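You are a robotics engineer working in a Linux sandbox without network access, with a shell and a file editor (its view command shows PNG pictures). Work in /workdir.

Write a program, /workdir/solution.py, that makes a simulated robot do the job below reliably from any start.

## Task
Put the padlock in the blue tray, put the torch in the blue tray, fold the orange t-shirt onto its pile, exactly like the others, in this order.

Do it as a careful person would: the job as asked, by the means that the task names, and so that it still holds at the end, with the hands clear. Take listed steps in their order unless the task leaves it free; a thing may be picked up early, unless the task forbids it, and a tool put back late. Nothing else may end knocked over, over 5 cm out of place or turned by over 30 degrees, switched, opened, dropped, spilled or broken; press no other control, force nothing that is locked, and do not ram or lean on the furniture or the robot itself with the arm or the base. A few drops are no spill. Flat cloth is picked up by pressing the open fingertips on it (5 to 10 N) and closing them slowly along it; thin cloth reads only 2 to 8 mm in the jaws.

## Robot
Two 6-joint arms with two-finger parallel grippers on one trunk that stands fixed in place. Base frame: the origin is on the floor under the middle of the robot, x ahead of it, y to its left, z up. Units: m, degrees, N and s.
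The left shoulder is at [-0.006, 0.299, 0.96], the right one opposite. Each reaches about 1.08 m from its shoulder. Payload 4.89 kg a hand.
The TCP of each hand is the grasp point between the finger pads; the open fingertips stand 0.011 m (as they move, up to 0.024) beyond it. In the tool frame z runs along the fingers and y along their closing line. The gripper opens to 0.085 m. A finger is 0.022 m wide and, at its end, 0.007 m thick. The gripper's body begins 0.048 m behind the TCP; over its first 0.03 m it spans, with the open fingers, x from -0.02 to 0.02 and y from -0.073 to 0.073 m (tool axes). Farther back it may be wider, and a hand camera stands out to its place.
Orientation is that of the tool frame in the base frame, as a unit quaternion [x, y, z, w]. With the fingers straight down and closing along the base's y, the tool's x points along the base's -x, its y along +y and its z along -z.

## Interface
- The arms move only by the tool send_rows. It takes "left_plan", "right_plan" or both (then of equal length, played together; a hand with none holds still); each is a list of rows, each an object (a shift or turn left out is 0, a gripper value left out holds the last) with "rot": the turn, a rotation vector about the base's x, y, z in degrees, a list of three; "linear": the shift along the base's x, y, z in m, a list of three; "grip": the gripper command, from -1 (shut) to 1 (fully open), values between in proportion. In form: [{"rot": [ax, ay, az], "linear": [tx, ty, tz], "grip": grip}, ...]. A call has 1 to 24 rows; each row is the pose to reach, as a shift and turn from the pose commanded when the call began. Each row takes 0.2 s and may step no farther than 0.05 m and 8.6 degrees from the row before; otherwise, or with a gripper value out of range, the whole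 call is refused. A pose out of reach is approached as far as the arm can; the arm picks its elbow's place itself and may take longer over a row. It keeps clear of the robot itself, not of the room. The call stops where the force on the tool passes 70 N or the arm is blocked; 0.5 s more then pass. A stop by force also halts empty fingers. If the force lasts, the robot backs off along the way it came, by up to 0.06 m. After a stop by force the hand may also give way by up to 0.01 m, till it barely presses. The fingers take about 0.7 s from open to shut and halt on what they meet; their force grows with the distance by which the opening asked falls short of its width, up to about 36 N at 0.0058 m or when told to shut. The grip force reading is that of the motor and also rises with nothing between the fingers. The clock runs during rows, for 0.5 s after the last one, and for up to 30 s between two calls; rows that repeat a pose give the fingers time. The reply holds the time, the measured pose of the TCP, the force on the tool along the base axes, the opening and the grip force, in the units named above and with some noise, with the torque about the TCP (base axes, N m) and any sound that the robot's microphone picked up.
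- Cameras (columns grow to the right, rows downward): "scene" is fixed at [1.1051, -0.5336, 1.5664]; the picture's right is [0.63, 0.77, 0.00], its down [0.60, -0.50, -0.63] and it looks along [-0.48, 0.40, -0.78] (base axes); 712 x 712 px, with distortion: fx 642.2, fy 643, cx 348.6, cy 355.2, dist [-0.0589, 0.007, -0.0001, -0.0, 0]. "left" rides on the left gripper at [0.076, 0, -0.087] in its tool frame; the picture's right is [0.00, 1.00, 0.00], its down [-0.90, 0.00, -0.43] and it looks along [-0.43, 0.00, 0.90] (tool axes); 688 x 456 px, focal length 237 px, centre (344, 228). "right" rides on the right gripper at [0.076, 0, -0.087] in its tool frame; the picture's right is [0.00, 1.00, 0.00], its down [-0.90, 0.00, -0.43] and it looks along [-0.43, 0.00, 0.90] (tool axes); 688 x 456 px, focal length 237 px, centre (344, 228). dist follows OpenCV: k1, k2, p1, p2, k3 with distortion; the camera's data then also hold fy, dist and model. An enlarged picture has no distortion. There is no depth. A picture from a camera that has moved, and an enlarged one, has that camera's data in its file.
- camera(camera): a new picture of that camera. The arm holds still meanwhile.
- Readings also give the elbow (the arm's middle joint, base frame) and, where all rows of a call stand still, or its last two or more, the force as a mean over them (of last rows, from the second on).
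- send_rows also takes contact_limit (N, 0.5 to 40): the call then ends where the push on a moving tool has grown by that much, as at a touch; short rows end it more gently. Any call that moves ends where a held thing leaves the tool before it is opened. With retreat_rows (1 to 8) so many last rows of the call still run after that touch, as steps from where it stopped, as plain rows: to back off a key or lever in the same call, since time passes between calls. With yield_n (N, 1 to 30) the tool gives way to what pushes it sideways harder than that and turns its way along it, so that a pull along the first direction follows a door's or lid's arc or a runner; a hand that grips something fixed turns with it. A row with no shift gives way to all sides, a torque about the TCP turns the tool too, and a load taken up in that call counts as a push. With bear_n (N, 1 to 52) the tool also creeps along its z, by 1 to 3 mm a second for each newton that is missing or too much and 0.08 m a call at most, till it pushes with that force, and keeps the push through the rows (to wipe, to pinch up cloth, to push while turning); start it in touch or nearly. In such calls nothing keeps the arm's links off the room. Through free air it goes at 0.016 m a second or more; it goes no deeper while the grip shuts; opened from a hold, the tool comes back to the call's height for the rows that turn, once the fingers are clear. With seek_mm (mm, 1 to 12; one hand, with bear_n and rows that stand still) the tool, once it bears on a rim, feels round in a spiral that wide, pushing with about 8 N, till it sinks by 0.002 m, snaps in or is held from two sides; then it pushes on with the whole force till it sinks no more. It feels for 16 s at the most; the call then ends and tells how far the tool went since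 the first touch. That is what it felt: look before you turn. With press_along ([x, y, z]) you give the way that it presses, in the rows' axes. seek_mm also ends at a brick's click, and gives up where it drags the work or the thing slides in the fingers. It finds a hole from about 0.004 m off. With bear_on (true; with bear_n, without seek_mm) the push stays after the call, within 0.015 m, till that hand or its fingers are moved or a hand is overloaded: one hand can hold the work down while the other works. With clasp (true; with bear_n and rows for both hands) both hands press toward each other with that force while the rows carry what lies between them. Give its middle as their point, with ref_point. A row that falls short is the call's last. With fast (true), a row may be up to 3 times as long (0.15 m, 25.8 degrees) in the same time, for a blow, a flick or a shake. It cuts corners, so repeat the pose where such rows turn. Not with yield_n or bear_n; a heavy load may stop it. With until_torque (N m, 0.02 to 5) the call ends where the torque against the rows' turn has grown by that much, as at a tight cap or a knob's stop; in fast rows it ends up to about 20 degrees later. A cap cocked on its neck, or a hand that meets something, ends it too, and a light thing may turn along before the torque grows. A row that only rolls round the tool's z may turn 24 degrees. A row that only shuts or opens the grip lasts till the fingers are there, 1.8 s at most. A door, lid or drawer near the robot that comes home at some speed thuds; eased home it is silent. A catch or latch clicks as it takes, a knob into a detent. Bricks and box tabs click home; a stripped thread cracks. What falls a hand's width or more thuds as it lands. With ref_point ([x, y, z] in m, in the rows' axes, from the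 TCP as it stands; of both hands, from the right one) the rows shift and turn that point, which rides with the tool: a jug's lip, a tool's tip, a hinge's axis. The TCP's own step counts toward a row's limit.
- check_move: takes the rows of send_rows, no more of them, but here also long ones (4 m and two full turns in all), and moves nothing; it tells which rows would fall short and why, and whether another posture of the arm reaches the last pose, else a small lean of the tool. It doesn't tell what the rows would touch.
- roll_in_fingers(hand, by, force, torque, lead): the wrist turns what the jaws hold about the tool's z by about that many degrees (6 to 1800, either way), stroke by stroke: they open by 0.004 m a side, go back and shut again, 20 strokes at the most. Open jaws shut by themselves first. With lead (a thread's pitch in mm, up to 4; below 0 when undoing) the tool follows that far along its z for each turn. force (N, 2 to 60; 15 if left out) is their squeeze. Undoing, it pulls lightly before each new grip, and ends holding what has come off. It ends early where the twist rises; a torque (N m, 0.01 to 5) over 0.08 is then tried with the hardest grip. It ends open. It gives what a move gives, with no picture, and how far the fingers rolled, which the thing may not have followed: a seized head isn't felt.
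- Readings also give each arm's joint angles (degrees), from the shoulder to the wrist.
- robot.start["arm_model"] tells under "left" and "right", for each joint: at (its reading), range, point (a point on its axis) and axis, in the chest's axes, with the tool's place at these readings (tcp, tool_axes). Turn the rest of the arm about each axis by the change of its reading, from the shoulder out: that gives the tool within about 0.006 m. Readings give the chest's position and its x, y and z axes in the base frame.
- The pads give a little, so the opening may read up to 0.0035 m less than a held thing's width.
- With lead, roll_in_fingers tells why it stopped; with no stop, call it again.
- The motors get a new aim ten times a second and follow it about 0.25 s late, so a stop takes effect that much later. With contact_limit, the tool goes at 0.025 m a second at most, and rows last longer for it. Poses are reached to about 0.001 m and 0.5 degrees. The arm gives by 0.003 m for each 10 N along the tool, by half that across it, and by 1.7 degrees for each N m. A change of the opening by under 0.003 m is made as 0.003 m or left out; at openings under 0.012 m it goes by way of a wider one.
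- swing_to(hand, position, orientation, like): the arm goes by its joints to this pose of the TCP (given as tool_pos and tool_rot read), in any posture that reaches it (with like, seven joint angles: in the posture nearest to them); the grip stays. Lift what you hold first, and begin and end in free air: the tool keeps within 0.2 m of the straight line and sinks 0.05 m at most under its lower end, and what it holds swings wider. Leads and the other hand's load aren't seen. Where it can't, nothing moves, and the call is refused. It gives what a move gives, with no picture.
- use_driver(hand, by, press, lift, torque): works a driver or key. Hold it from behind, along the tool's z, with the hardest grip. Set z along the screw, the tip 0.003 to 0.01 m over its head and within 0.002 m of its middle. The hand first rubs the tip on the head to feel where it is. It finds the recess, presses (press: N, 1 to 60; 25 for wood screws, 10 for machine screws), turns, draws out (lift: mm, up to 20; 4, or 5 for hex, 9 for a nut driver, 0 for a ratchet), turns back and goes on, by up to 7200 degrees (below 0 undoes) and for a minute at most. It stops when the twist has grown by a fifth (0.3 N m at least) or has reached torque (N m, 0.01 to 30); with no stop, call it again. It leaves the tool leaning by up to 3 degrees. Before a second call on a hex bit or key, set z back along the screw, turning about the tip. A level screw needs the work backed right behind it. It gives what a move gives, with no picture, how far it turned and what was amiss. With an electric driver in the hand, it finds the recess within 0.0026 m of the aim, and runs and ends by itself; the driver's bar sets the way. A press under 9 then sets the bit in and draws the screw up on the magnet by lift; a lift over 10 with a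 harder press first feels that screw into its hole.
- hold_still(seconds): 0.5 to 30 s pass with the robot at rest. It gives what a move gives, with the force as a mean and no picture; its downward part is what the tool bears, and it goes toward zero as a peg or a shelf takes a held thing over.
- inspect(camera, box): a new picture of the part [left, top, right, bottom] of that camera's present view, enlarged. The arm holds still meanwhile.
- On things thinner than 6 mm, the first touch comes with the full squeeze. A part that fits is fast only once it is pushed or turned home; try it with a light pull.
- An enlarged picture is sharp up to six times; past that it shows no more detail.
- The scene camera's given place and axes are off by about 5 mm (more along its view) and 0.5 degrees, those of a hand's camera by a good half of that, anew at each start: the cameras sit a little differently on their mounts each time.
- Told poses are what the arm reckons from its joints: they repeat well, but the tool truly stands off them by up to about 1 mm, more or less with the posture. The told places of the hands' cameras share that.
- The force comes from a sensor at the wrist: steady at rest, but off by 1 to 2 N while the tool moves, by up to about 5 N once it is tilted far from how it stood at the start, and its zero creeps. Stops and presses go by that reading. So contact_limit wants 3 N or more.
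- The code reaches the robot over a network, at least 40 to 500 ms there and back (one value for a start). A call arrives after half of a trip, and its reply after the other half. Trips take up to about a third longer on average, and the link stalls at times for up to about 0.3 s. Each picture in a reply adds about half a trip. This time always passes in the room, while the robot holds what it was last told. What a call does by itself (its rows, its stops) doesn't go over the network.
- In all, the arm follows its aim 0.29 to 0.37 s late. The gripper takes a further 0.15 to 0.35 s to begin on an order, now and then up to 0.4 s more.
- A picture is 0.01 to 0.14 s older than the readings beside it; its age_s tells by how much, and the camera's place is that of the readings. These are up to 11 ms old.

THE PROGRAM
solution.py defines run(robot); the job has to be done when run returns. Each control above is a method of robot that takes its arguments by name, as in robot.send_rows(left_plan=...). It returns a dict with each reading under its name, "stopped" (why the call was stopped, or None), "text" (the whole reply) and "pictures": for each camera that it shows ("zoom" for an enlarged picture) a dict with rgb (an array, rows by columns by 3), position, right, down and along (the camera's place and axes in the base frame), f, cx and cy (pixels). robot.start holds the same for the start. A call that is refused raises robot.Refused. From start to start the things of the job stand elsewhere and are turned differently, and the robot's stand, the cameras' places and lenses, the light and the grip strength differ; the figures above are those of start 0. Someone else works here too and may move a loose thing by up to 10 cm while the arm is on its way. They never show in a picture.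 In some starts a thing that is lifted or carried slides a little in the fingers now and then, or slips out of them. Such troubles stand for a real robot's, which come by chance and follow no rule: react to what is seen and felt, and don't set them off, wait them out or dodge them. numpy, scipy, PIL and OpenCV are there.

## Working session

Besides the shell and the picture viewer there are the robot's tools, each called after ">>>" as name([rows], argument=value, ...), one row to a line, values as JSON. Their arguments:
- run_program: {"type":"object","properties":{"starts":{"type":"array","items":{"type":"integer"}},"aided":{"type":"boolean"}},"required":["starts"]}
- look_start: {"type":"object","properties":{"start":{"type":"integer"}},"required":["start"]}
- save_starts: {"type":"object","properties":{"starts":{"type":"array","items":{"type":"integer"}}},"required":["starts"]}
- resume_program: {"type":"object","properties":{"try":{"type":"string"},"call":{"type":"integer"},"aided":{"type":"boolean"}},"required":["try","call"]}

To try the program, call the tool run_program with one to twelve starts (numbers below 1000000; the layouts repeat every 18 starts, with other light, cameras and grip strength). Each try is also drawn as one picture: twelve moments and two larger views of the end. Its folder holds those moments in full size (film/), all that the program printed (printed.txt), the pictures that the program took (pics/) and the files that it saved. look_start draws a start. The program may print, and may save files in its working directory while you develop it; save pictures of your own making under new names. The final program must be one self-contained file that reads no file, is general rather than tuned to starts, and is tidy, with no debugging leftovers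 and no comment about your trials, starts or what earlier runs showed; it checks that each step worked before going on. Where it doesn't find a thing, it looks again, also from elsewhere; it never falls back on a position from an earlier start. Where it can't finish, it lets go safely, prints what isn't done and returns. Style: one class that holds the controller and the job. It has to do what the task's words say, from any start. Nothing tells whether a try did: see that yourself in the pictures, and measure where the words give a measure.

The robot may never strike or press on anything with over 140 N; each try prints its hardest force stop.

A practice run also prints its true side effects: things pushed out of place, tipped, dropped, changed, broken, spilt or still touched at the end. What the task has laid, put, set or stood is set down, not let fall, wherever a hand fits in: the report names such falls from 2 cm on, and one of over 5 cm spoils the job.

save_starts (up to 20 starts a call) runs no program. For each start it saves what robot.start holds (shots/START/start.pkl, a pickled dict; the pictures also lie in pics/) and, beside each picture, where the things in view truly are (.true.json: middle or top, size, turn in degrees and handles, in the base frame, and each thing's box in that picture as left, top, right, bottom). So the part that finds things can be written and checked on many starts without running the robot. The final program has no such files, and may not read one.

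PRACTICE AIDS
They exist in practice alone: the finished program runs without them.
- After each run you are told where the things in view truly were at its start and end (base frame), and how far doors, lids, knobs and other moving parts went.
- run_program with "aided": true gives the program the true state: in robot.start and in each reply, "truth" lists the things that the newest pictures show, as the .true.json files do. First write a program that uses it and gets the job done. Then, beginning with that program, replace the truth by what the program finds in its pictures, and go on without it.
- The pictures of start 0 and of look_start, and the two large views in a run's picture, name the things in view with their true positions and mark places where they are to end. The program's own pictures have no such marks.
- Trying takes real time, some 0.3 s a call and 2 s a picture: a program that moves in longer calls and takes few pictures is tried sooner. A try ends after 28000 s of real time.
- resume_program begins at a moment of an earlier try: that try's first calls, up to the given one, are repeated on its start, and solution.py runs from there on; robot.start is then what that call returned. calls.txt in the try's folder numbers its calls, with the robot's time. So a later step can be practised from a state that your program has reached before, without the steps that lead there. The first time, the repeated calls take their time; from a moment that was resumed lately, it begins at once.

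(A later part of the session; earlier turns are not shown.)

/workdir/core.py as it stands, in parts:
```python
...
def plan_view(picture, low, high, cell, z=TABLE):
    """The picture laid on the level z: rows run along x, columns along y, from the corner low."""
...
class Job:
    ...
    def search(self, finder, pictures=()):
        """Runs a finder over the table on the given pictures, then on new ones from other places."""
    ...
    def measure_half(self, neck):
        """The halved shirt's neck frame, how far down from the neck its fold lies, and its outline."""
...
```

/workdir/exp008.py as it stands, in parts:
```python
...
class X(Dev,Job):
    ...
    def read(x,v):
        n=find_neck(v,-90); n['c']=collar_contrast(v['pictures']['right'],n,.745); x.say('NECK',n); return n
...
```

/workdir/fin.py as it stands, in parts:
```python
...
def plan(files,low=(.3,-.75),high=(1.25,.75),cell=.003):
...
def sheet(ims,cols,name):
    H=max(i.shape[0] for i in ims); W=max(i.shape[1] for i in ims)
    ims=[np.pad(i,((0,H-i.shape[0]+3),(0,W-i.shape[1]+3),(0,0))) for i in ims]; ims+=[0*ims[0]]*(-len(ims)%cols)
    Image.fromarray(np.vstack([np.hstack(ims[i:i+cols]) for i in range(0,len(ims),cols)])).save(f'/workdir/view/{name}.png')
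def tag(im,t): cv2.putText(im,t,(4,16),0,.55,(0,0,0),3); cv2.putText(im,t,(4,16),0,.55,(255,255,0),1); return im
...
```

View /workdir/view/c1.png

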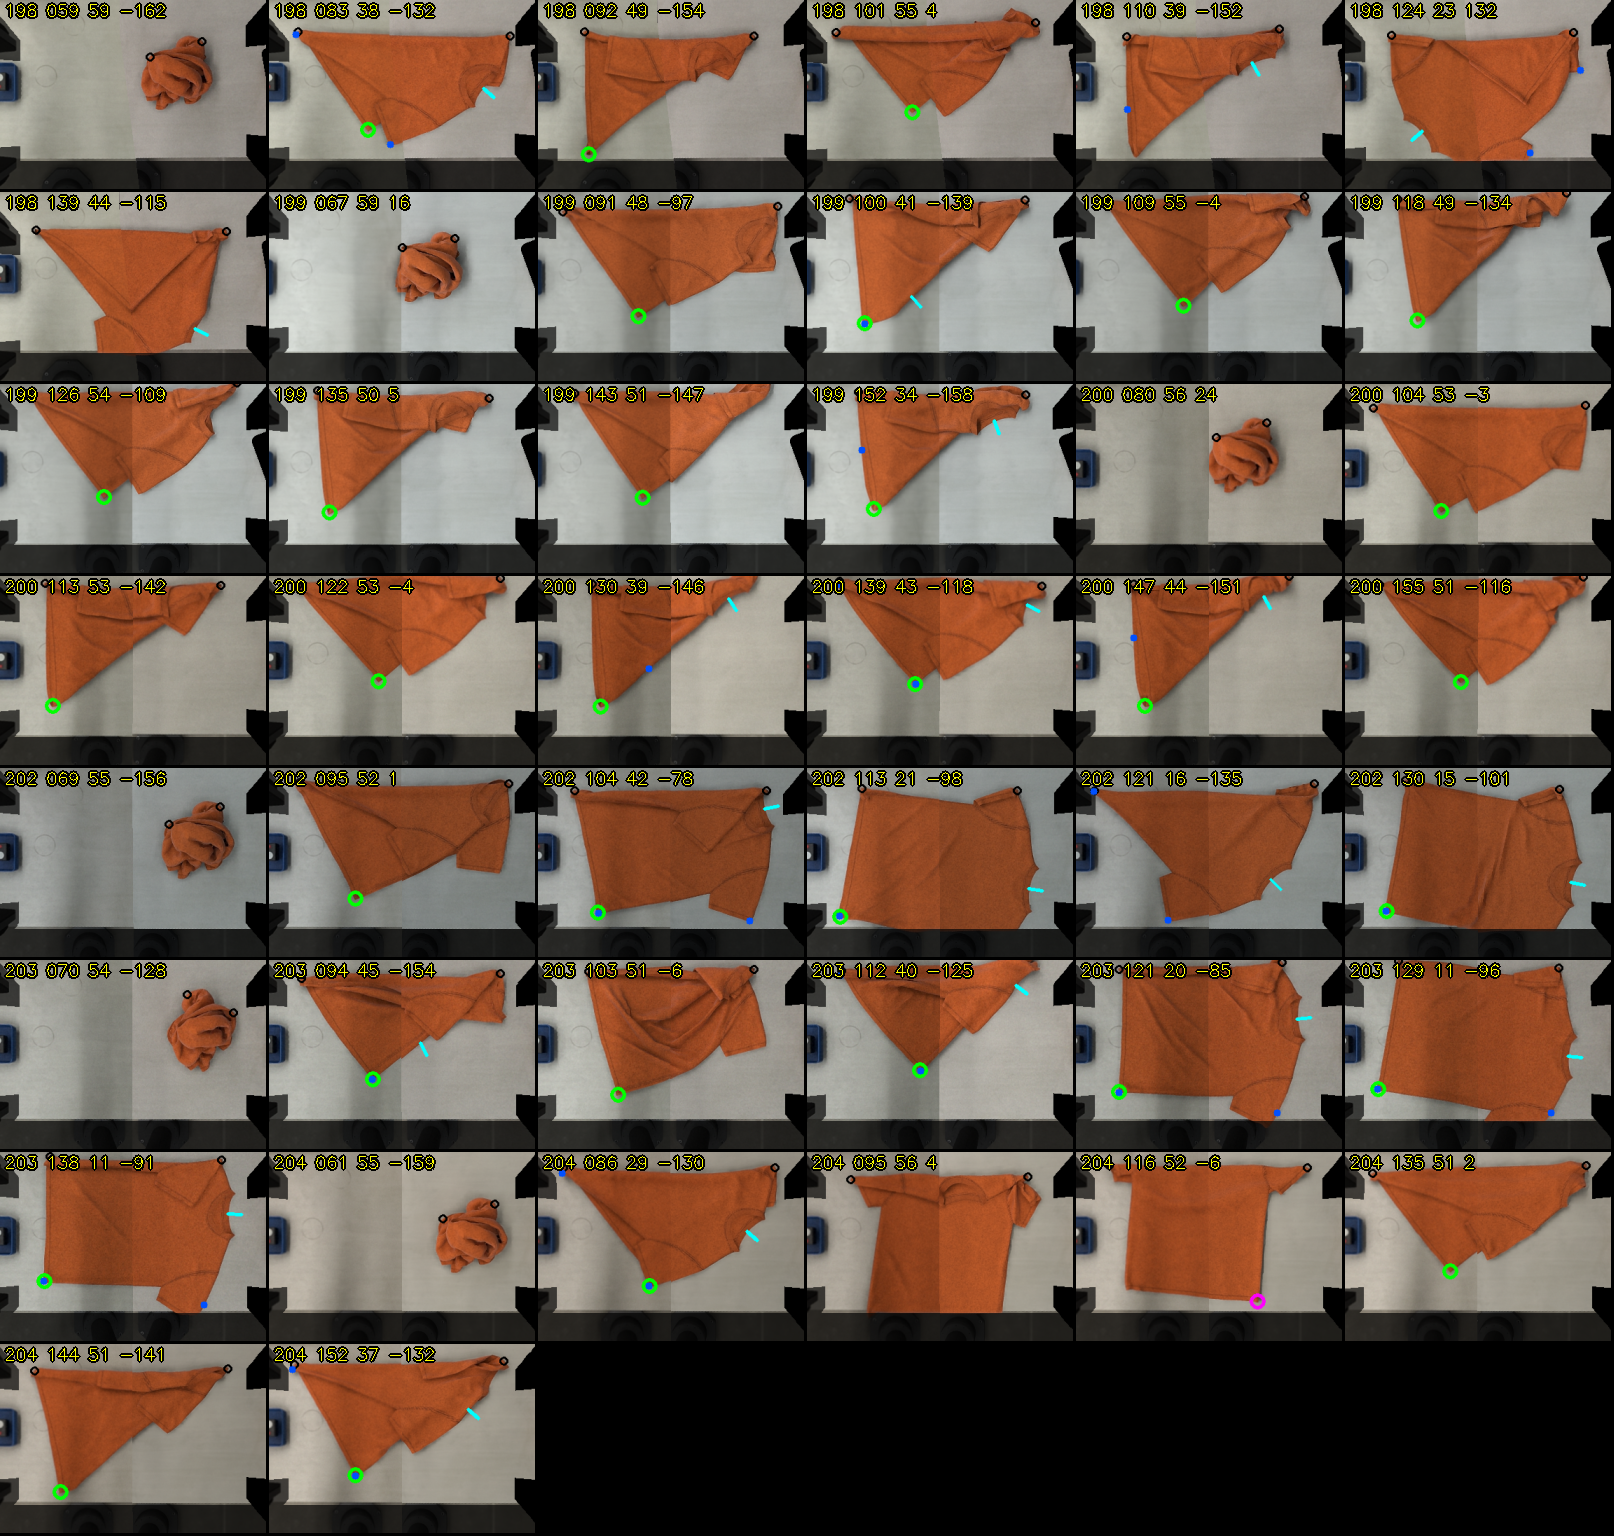

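View /workdir/view/c2.png

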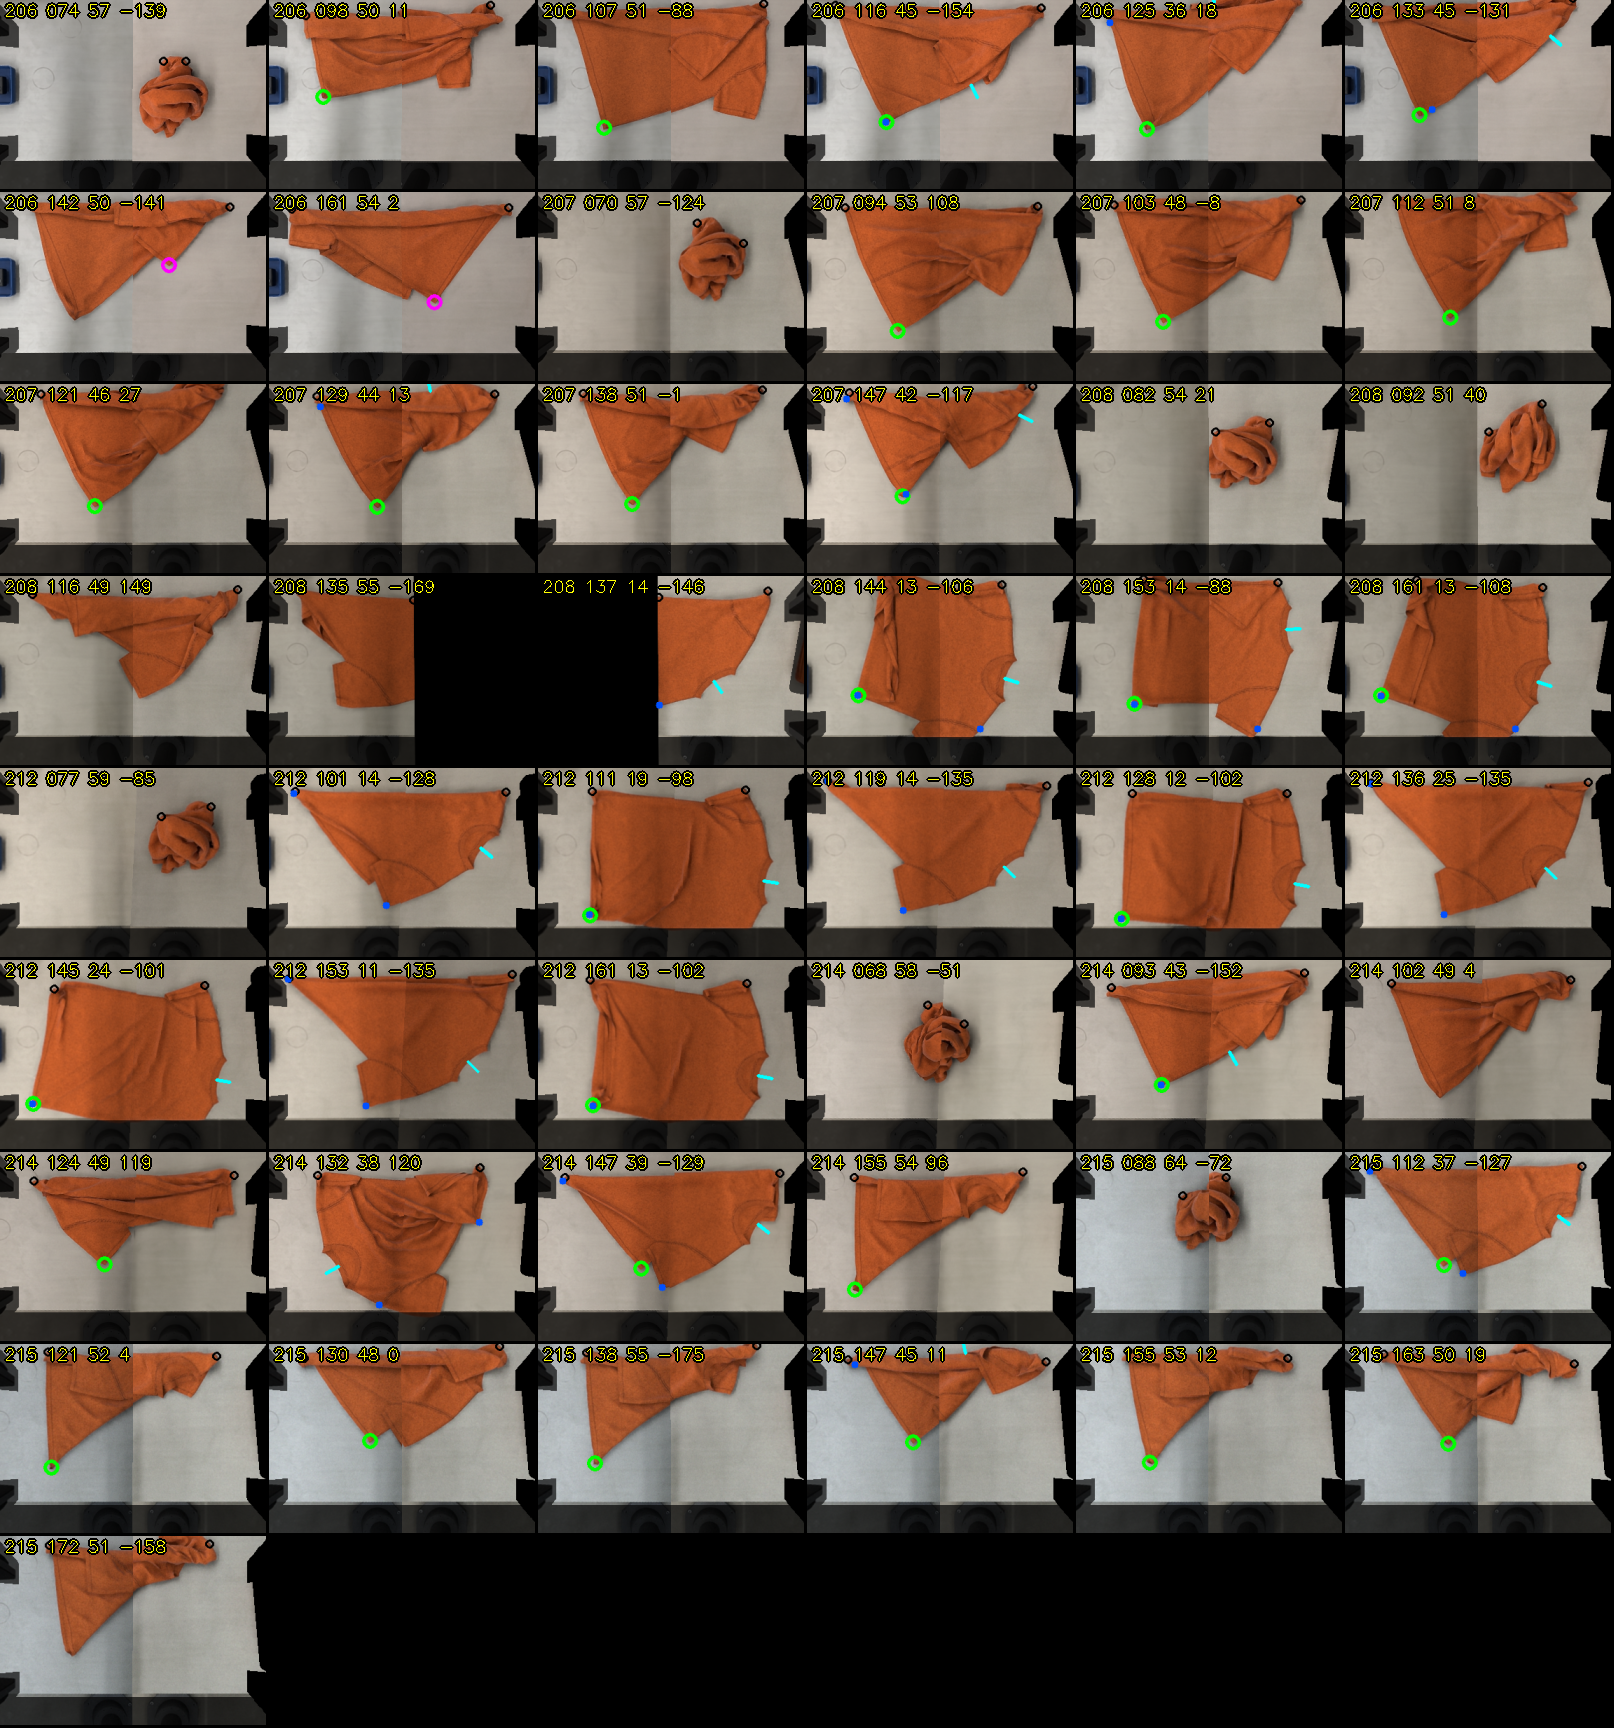

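```bash
cd /workdir && cat t5.py; cat st.py; cat t4.py; grep -n "def take_side" -A75 core_012.py; grep -n "def spread" -A45 core_012.py
```

```text
"""classifier test on saved lays: t5.py name pattern run starts..."""
from t4 import *
def show(x,v,label):
    o=v['shirt']['outline']; o=o[o[:,0]>x.edge+.025]
    ends={h:extreme(o,(1,sd)) for h,sd in SIDE.items()}
    k=find_neck(v,0,180); c,j=find_hem_corner(v,ends,k if k["misfit"]<.0046 else None)
    im=v['rgb'].copy(); im[~v['seen']]//=3
    P=lambda p:tuple(np.rint((p-v['low'])/v['cell'])[::-1].astype(int).tolist())
    for e in ends.values(): cv2.circle(im,P(e),5,(0,0,0),2)
    if c is not None: cv2.circle(im,P(c),9,(0,255,0) if j=='left' else (255,0,255),3)
    if k['misfit']<.0046:
        cv2.line(im,P(k['middle']),P(placed(k,.05)),(0,255,255),3)
        for p in near_side(o,k):
            if p is not None: cv2.circle(im,P(p),5,(0,80,255),-1)
    m=P(np.array([x.edge,x.centre])); im=im[:270,max(0,m[0]-190):m[0]+190][::-1,::-1]
    return tag(cv2.resize(np.ascontiguousarray(im),None,fx=.7,fy=.7,interpolation=cv2.INTER_AREA),f"{label} {k['misfit']*1e4:.0f} {wrap(k['yaw']):.0f}")
if __name__=='__main__':
    name,pat,run=sys.argv[1:4]; ims=[]
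    for s in sys.argv[4:]:
        x,L=job(run,s); x.pile=dict(x.pile,middle=x.pile['middle']-(0,corners(x.pile)[:,1].max()-x.low))
        for n,w,fs in stages(run,s,pat)[2]:
            ims.append(show(x,x.cloth_view(*map(lp,fs)),f'{s} {n[:3]}'))
    sheet(ims,6,name)
"""st.py run name pattern cols starts... : plan views of the pictures whose log line matches pattern"""
import os,re
from fin import *
def stages(run,s,pat):
    L=open(f'/workdir/runs/{run}_start{s}/log.txt').read(); c,e=map(float,re.search(r'yc (\S+) edge (\S+)',L).groups())
    P=re.findall(r'pic (\S+) (\S*)',L); out=[]; i=0
    while i<len(P):
        n,w=P[i]; fs=[n]
        if i+1<len(P) and P[i+1][1]==w and int(P[i+1][0][:3])==int(n[:3])+1: fs.append(P[i+1][0]); i+=1
        i+=1
        if re.search(pat,w) and 'scene' not in n: out.append((n,w,[f'/workdir/runs/{run}_start{s}/pics/'+f for f in fs]))
    return c,e,out
if __name__=='__main__':
    run,name,pat,cols=sys.argv[1:5]; ims=[]; cell=float(os.environ.get('CELL',.003))
    for s in sys.argv[5:]:
        c,e,st=stages(run,s,pat)
        for n,w,fs in st:
            cc=c
            ims.append(tag(plan(fs,(e-.05,cc-.47),(e+.67,cc+.47),cell),f"{s} {n[:3]} {w.split('<')[0].replace('take_','')}"))
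    sheet(ims,int(cols),name)
from fin import *
from st import stages
def job(run,s):
    x=Job.__new__(Job); L=open(f'/workdir/runs/{run}_start{s}/log.txt').read()
    m=re.search(r'yc (\S+) edge (\S+) (\S+) (\S+)',L); x.centre,x.edge,x.low,x.high=map(float,m.groups())
    x.pile=find_pile(lp(f'/workdir/runs/{run}_start{s}/pics/003_right.png'),(0.4,-1.25),(1.25,0.2),0.005)
    return x,L
import re
if __name__=='__main__':
  for s in (1,2,3,4,5,8,9,10,12,13,14,16):
    x,L=job('008',s)
    for n,w,fs in stages('008',s,'take_hem')[2][:1]:
        v=x.cloth_view(lp(fs[0])); k=find_neck(v,135,35); print(s,'neck %.4f'%k['misfit'],k['yaw'],(on_shirt(k,.016,.092)-k['middle']).round(2),end=' | ')
    for n,w,fs in stages('008',s,'look_down')[2][:2]:
        v=x.cloth_view(*map(lp,fs)); k=find_flat_shirt(v); print(n[:3],k and (round(k['yaw']),lower_end(v['shirt']['outline'],k,[-.16,.16]).round(3),[side_of(v['shirt']['outline'],k,sd,[-.345]).round(3) for sd in(-1,1)],round(find_collar(lp(fs[1]),k,.025,.745)['contrast'],4)),end=' ')
    print()
1047:    def take_side(self):
1048-        """From the hem's corners: trails the shoulders onto the table and takes the left one with the right hand."""
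1049-        edge, y = self.edge, np.clip(self.centre, -0.3, 0.1)
1050-        left, right = self.position("left"), self.position("right")
1051-        width = np.clip(np.linalg.norm(left - right) - 0.04, 0.25, 0.4)
1052-        opened = right + width * unit(unit(left - right) + (0, 0.5, 1.0))
1053-        self.haul(HANDS, left=[(left + 0.04 * UP,), held("left", opened, self.twist("left"))], right=[(), ()])
1054-        self.haul_pair(self.pair(edge + 0.15, 1.3, width, y), self.pair(edge - 0.03, 1.42, width, y), rest=1)
1055-        width = self.stretch(0.52) - 0.01
1056-        far = self.pair(edge + 0.55, 1.2, width, y)["left"][0][0]
1057-        z = TABLE + 0.34 + 0.95 * (edge + 0.55 - far)
1058-        self.haul_pair(self.pair(edge - 0.04, z + 0.04, width, y), self.pair(far, z, width, y))
1059-        here = self.position("right")
1060-        self.haul(["left"], left=[()], right=[(None, None, OPEN), held("right", here + (-0.15, -0.08, 0.05), self.twist("right")),
1061-                                             self.viewpoint("right", (edge + 0.15, y - 0.02), 0.38)], rest=1)
1062-        view = self.cloth_view(self.picture("right"))
1063-        self.pinch(right=self.tip_grasp("right", view, extreme(view["shirt"]["outline"], (-1, 0.8)), -40))
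1064-        lifted = held("right", self.position("right") + 0.06 * UP, self.twist("right"))
1065-        half = {hand: held(hand, place, self.twist(hand) + 30) for hand, place in (
1066-            ("left", np.array([edge + 0.28, y + 0.26, 1.25])), ("right", np.array([edge + 0.05, y - 0.1, 1.08])))}
1067-        self.haul_pair(dict(left=(), right=lifted), half, self.pair(edge - 0.02, 1.36, 0.54), rest=1)
1068-        self.lay_out(self.stretch(0.78) - 0.012, edge + 0.49)
1069-
1070-    def lay_out(self, width, far):
1071-        """Draws the hanging shirt over the table's edge and flat onto the table, away from the robot."""
1072-        edge = self.edge
1073-        far = self.pair(far, 0.79, width)["left"][0][0]
1074-        self.haul_pair(self.pair(edge - 0.06, self.position("left")[2] - 0.04, width), self.pair(edge - 0.05, 1.12, width),
1075-                       self.pair(edge + 0.12, 0.95, width), self.pair(far - 0.08, 0.83, width), self.pair(far, 0.79, width), rest=1)
1076-
1077-    def turn_over(self, view, neck):
1078-        """Takes the flat shirt at both ends of its near side, lifts it and lays it out on its other face."""
1079-        outline = view["shirt"]["outline"]
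1080-        hem = on_shirt(neck, lower_end(outline, neck, [-0.17])[0] - 0.018, side_of(outline, neck, -1, [-0.6])[0] + 0.022)
1081-        top = on_shirt(neck, 0.075, -0.2)
1082-        across = heading(hem - top) - 90
1083-        self.pinch(left=pinch_pose("left", hem, across, 0.045, 90), right=pinch_pose("right", top, across, 0.045, -90))
1084-        width = gap(hem, top)
1085-        self.haul_pair(self.raised(0.06), self.pair(self.edge + 0.14, 1.1, width), self.pair(self.edge, 1.3, width))
1086-        self.lay_out(width, self.edge + 0.48)
1087-
1088-    def spread(self):
1089-        """Gets the shirt to lie flat and face up, its collar to the right; returns the view and the neck's frame."""
1090-        hand, length = self.take_hold()
1091-        self.take_lowest(hand, length)
1092-        self.take_lowest(OTHER[hand], 0.72)
1093-        self.take_hem(OTHER[hand])
1094-        self.take_side()
1095-        for _ in range(3):
1096-            view = self.look_down()
1097-            neck = find_flat_shirt(view)
1098-            if neck is None:
1099-                break
1100-            if find_collar(view["pictures"]["right"], neck, 0.025, TABLE + 0.005)["contrast"] > COLLAR_SHOWS:
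1101-                return view, neck
1102-            self.turn_over(view, neck)
1103-        raise Setback("the shirt does not lie flat")
1104-
1105-    def guide(self, frames, offsets, twists, leans, step=0.06, rest=0):
1106-        """Leads both hands' fingertips along, each at its offset from these frames, at the frames' heights."""
1107-        self.haul(HANDS, step, rest=rest, **{
1108-            hand: [tips_at(hand, at(placed(frame, offsets[hand]), frame["z"]), frame["yaw"] + twists[hand], leans[hand])
1109-                   for frame in frames] for hand in HANDS})
1110-
1111-    def fold_in_half(self, view, neck):
1112-        """Lifts the shirt across its middle and lays it down to the left, so that the collar's half is on top."""
1113-        outline, end = view["shirt"]["outline"], min(max(0.7 * (self.edge - 0.6), self.low + 0.07), self.high - 0.41)
1114-        limits = {hand: min(farthest(hand, end - 0.03, 1.13), farthest(hand, end + 0.36, TABLE + 0.02)) for hand in HANDS}
1115-        far = max(HANDS, key=limits.get)
1116-        near, sides = OTHER[far], [side_of(outline, neck, side, [-0.345])[0] - 0.022 * side for side in (-1, 1)]
1117-        downs = lower_end(outline, neck, [-0.16, 0.16]) / 2 + self.HALF
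1118-        line = [on_shirt(neck, np.interp(across, (-0.16, 0.16), downs), across) for across in np.linspace(*sides, 60)]
1119-        spots = {near: line[0], far: [spot for spot in line if gap(spot, shoulder(far)) < 1.035
1120-                                      and gap(spot, line[0]) < limits[far] - self.edge][-1]}
1121-        width, yaw = gap(*spots.values()), heading(spots[far] - spots[near])
1122-        if width < 0.3:
1088:    def spread(self):
1089-        """Gets the shirt to lie flat and face up, its collar to the right; returns the view and the neck's frame."""
1090-        hand, length = self.take_hold()
1091-        self.take_lowest(hand, length)
1092-        self.take_lowest(OTHER[hand], 0.72)
1093-        self.take_hem(OTHER[hand])
1094-        self.take_side()
1095-        for _ in range(3):
1096-            view = self.look_down()
1097-            neck = find_flat_shirt(view)
1098-            if neck is None:
1099-                break
1100-            if find_collar(view["pictures"]["right"], neck, 0.025, TABLE + 0.005)["contrast"] > COLLAR_SHOWS:
1101-                return view, neck
1102-            self.turn_over(view, neck)
1103-        raise Setback("the shirt does not lie flat")
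1104-
1105-    def guide(self, frames, offsets, twists, leans, step=0.06, rest=0):
1106-        """Leads both hands' fingertips along, each at its offset from these frames, at the frames' heights."""
1107-        self.haul(HANDS, step, rest=rest, **{
1108-            hand: [tips_at(hand, at(placed(frame, offsets[hand]), frame["z"]), frame["yaw"] + twists[hand], leans[hand])
1109-                   for frame in frames] for hand in HANDS})
1110-
1111-    def fold_in_half(self, view, neck):
1112-        """Lifts the shirt across its middle and lays it down to the left, so that the collar's half is on top."""
1113-        outline, end = view["shirt"]["outline"], min(max(0.7 * (self.edge - 0.6), self.low + 0.07), self.high - 0.41)
1114-        limits = {hand: min(farthest(hand, end - 0.03, 1.13), farthest(hand, end + 0.36, TABLE + 0.02)) for hand in HANDS}
1115-        far = max(HANDS, key=limits.get)
1116-        near, sides = OTHER[far], [side_of(outline, neck, side, [-0.345])[0] - 0.022 * side for side in (-1, 1)]
1117-        downs = lower_end(outline, neck, [-0.16, 0.16]) / 2 + self.HALF
1118-        line = [on_shirt(neck, np.interp(across, (-0.16, 0.16), downs), across) for across in np.linspace(*sides, 60)]
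1119-        spots = {near: line[0], far: [spot for spot in line if gap(spot, shoulder(far)) < 1.035
1120-                                      and gap(spot, line[0]) < limits[far] - self.edge][-1]}
1121-        width, yaw = gap(*spots.values()), heading(spots[far] - spots[near])
1122-        if width < 0.3:
1123-            raise Setback("the shirt's far side is out of reach")
1124-        grasps = {hand: pinch_pose(hand, spot, yaw + 90, 0.045, yaw) for hand, spot in spots.items()}
1125-        self.travel(**{hand: held(hand, position + (0, 0.04 * SIDE[hand], 0.12), yaw, 10) for hand, (position, _) in grasps.items()})
1126-        self.pinch(**grasps)
1127-        x = min(self.edge + 0.06, limits[far] - width)
1128-        start, hanging = spots[near], np.array([x, end - 0.03])
1129-        frames = [dict(middle=start + (hanging - start) * share, yaw=yaw * (1 - share), z=TABLE + height)
1130-                  for share, height in ((0, 0.06), (0.4, 0.25), (1, 0.4))]
1131-        holds = ({near: 0, far: width + 0.003}, dict.fromkeys(HANDS, 0), {near: self.LEAN, far: 0})
1132-        self.guide(frames, *holds, rest=2)
1133-        self.guide([dict(middle=np.array([x, end + shift]), yaw=0, z=TABLE + height)
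```

```bash
cd /workdir && ls runs | grep -E '^01[23]' | tr '\n' ' '; S=$(ls runs | grep '^012' | sed 's/012_start//'); CELL=.0035 python3 st.py 012 d1 'take_side|take_hem|look_down<spread' 6 $S; python3 -c "
from PIL import Image; print(Image.open('view/d1.png').size)"; cat fin.py | head -60; sed -n 1005,1047p core_012.py
```

```text
012_start180 012_start181 012_start183 012_start184 012_start185 012_start188 012_start189 012_start191 012_start192 012_start194 012_start195 012_start197 013_start198 013_start199 013_start200 013_start202 013_start203 013_start204 013_start206 013_start207 013_start208 013_start212 013_start214 013_start215 (1632, 2508)
"""plan-view montage of the last pictures: fin.py run name starts..."""
import sys,glob; from t1 import *
from PIL import Image
def plan(files,low=(.3,-.75),high=(1.25,.75),cell=.003):
    acc=None
    for f in files:
        p=lp(f); v=plan_view(p,low,high,cell)
        d=np.hypot(v['x']-p['position'][0],v['y']-p['position'][1]); d[~v['seen']]=9
        if acc is None: acc,best=v['rgb'].copy(),d
        else: m=d<best; acc[m]=v['rgb'][m]; best=np.minimum(best,d)
    acc[best>8]=0
    return acc[::-1,::-1].copy()
def sheet(ims,cols,name):
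    H=max(i.shape[0] for i in ims); W=max(i.shape[1] for i in ims)
    ims=[np.pad(i,((0,H-i.shape[0]+3),(0,W-i.shape[1]+3),(0,0))) for i in ims]; ims+=[0*ims[0]]*(-len(ims)%cols)
    Image.fromarray(np.vstack([np.hstack(ims[i:i+cols]) for i in range(0,len(ims),cols)])).save(f'/workdir/view/{name}.png')
def tag(im,t): cv2.putText(im,t,(4,16),0,.55,(0,0,0),3); cv2.putText(im,t,(4,16),0,.55,(255,255,0),1); return im
if __name__=='__main__':
    ims=[]
    for s in sys.argv[3:]:
        fs=[f for f in sorted(glob.glob(f'runs/{sys.argv[1]}_start{s}/pics/*.png')) if 'scene' not in f][-2:]
        c=np.mean([lp(f)['position'][1] for f in fs])
        ims.append(tag(plan(fs,(.35,c-.55),(1.15,c+.55),.0022),s))
    sheet(ims,3,sys.argv[2])
        self.travel(**{hand: way + [goals[hand]] for hand, way in ways.items()}, rest=1)

    def look_down(self):
        """Lets go with both hands and maps the shirt from above."""
        self.let_go(**{hand: self.viewpoint(hand, (self.edge + 0.25, self.centre + 0.19 * side), 0.48, 90 * side)
                       for hand, side in SIDE.items()})
        pictures = {hand: self.picture(hand) for hand in HANDS}
        return dict(self.cloth_view(*pictures.values()), pictures=pictures)

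    def take_next(self, hand):
        """Lays the shirt out between the hands; this one lets go, looks, and takes the neck or the hem's free corner."""
        edge, side = self.edge, SIDE[hand]
        self.haul_pair(self.raised(0.05), self.pair(edge + 0.03, 1.3, 0.62), rest=1)
        width = self.stretch(0.84) - 0.02
        far = self.pair(edge + 0.5, 0.85, width)["left"][0][0]
        self.haul_pair(self.pair(edge - 0.02, 1.2, width), self.pair(far, 0.81 + 2 * max(0, edge + 0.48 - far), width))
        here, twist = self.position(hand), self.twist(hand)
        self.travel(**{hand: [held(hand, at(here - (0, 0.02 * side, 0), 0.8), twist), (None, None, OPEN),
                              held(hand, at(here, 1.0), twist),
                              self.viewpoint(hand, (edge + 0.19, self.centre - 0.03 * side), 0.5)]}, rest=1)
        view = self.cloth_view(self.picture(hand))
        neck, corner = find_neck(view, 135 * side, 35), find_hem_corner(view, self.tips(OTHER[hand]))
        if neck["misfit"] < 0.0046:
            found, corner = "neck", nearest_on(view["shirt"]["outline"], on_shirt(neck, 0.016, 0.092 * side))
        elif corner is not None:
            found = "hem"
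        else:
            return None
        self.pinch(**{hand: self.tip_grasp(hand, view, corner, -20 * side)})
        return found

    def take_hem(self, hand):
        """From two opposite ends of the shirt to its hem's two corners; this hand is the first to let go."""
        for _ in range(5):
            found = self.take_next(hand)
            if found == "hem":
                return
            if found is None:
                hand = OTHER[hand]
                self.take_lowest(hand, 0.76)
        raise Setback("the hem did not show")

    def take_side(self):
```

View /workdir/view/d1.png

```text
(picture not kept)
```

```bash
cd /workdir && cat fz.py; cat t1.py | head -20; grep -E 'HALF|LAID|ERROR|PILE|pic .*(fold_error|measure_half)' runs/013_start202/log.txt; ls runs/013_start202 runs/013_start202/film
```

```text
"""fz.py run name cols starts: half-fold view and final close view"""
from fin import *
import re
ims=[]; run=sys.argv[1]
for s in sys.argv[4:]:
    L=open(f'runs/{run}_start{s}/log.txt').read(); d=f'runs/{run}_start{s}/pics/'
    for n in re.findall(r'pic (\S+) measure_half',L):
        m=lp(d+n)['position'][:2]; ims.append(tag(plan([d+n],m-(.42,.3),m+(.42,.3),.0017),f'{s} {n}'))
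    for k in [m.end() for m in re.finditer('LAID',L)]:
        n=re.findall(r'pic (\S+_right.png)',L[k:])[0]; p=lp(d+n); m=np.array(eval(re.search(r'array\((\[.*?\])',L[k:]).group(1)))
        v=plan_view(p,m-(.25,.22),m+(.25,.22),.001,.78); ims.append(tag(np.ascontiguousarray(v['rgb'][::-1,::-1]),f'{s} {n}'))
sheet(ims,int(sys.argv[3]),sys.argv[2])
from core import *
import geo, json, glob, re
def lp(f):
    p=geo.loadpic(f)
    for k in ('position','right','down','along'): p[k]=np.array(p[k])
    if 'scene' not in f:
        clear=np.ones((456,688),np.uint8); cv2.fillPoly(clear,[FINGER_OUTLINE],0); cv2.fillPoly(clear,[np.array([688,0])+FINGER_OUTLINE*(-1,1)],0); p['clear']=clear
    return p
if __name__=='__main__':
  for s in [0,1,2,4,6,7,9,10,13,14,15,16]:
    T={}
    for c in ['scene','left','right']:
        for th in json.load(open(f'shots/{s}/pics/000_{c}.true.json'))['things']: T[th['name']]=th
    out=[]
    for f in sorted(glob.glob(f'runs/005_start{s}/pics/*left.png'))[1:9]:
        p=lp(f); o=''
        for n in ('padlock','torch'):
            t=T[n]['centre']; near=p['position'][2]<1.15
            r=find_thing(p,n,np.array(t[:2])-.22,np.array(t[:2])+.22,.001) if near else find_thing(p,n,(0.45,-1.1),(1.1,.95),.002)
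            if n=='padlock': t=np.array(t)-.015*toward(T[n]['yaw']+90)
PILE [0.8925000000000001, -0.7988470733902739] 19.0
   pic 138_left.png look_down<measure_half<measure_half<fold_onto_pile [[0.97, -0.053, 0.742], [0.594, 0.021, 0.742], [0.548, 0.076, 0.741], [1.048, 0.007, 0.762]] [0.764, -0.061, 0.745] 0.46
   pic 139_right.png look_down<measure_half<measure_half<fold_onto_pile [[0.97, -0.053, 0.742], [0.594, 0.021, 0.742], [0.548, 0.076, 0.741], [1.048, 0.007, 0.762]] [0.764, -0.061, 0.745] 0.46
HALF [0.7616, -0.06] -92.6 0.0304 0.3576
LAID [0.7300000000000002, -0.28749999999999987] 0.0
   pic 158_right.png look_at_pile<fold_error<fold_error<fold_shirt [[0.892, -0.254, 0.781], [0.852, -0.387, 0.783], [0.78, -0.255, 0.788], [0.769, -0.347, 0.784]] [0.9, -0.29, 0.783] 0.28
ERROR 0.0205 [0.7325000000000002, -0.2874999999999999] 2.0
   pic 159_scene.png fold_error<fold_shirt [[0.892, -0.254, 0.781], [0.852, -0.387, 0.783], [0.78, -0.255, 0.788], [0.769, -0.347, 0.784]] [0.9, -0.29, 0.783] 0.28
runs/013_start202:
calls.txt
film
film.png
log.txt
pics
printed.txt
solution.py

runs/013_start202/film:
00_0s.png
01_17s.png
02_42s.png
03_59s.png
04_84s.png
05_105s.png
06_135s.png
07_164s.png
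08_210s.png
09_249s.png
10_310s.png
11_354s.png
```

```bash
cd /workdir && cat > fz.py <<'E'
"""fz.py name cols run_start...: half-fold view and final close view (pile frame, collar up)"""
from fin import *
import re
ims=[]
for rs in sys.argv[3:]:
    run,s=rs.split('_'); L=open(f'runs/{run}_start{s}/log.txt').read(); d=f'runs/{run}_start{s}/pics/'
    H=re.findall(r'pic (\S+_left.png) look_down<measure_half.*\n.*pic (\S+)',L)
    for a,b in H[-1:]:
        m=(lp(d+a)['position'][:2]+lp(d+b)['position'][:2])/2; ims.append(tag(plan([d+a,d+b],m-(.36,.26),m+(.36,.26),.0015),f'{s} {a[:3]}'))
    for k in [m.end() for m in re.finditer('LAID',L)]:
        n=re.findall(r'pic (\S+_right.png)',L[k:])[0]; p=lp(d+n)
        g=re.search(r'ERROR (\S+) (\[.*?\]) (\S+)',L[k:])
        if g: e,m,yaw=g.group(1),np.array(eval(g.group(2))),float(g.group(3))
        else: e,m,yaw='',np.array(eval(re.search(r'(\[.*?\])',L[k:]).group(1))),0
        v=plan_view(p,m-.3,m+.3,.001,.778); im=np.ascontiguousarray(v['rgb'][::-1,::-1])
        im=cv2.warpAffine(im,cv2.getRotationMatrix2D((299.5,299.5),-yaw,1),(600,600))[60:540,110:490].copy()
        ims.append(tag(im,f'{s} {n[:3]} {e}'))
sheet(ims,int(sys.argv[2]),sys.argv[1])
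E
python3 fz.py f1 4 013_202 012_185 012_191
```

```text
(no output)
```

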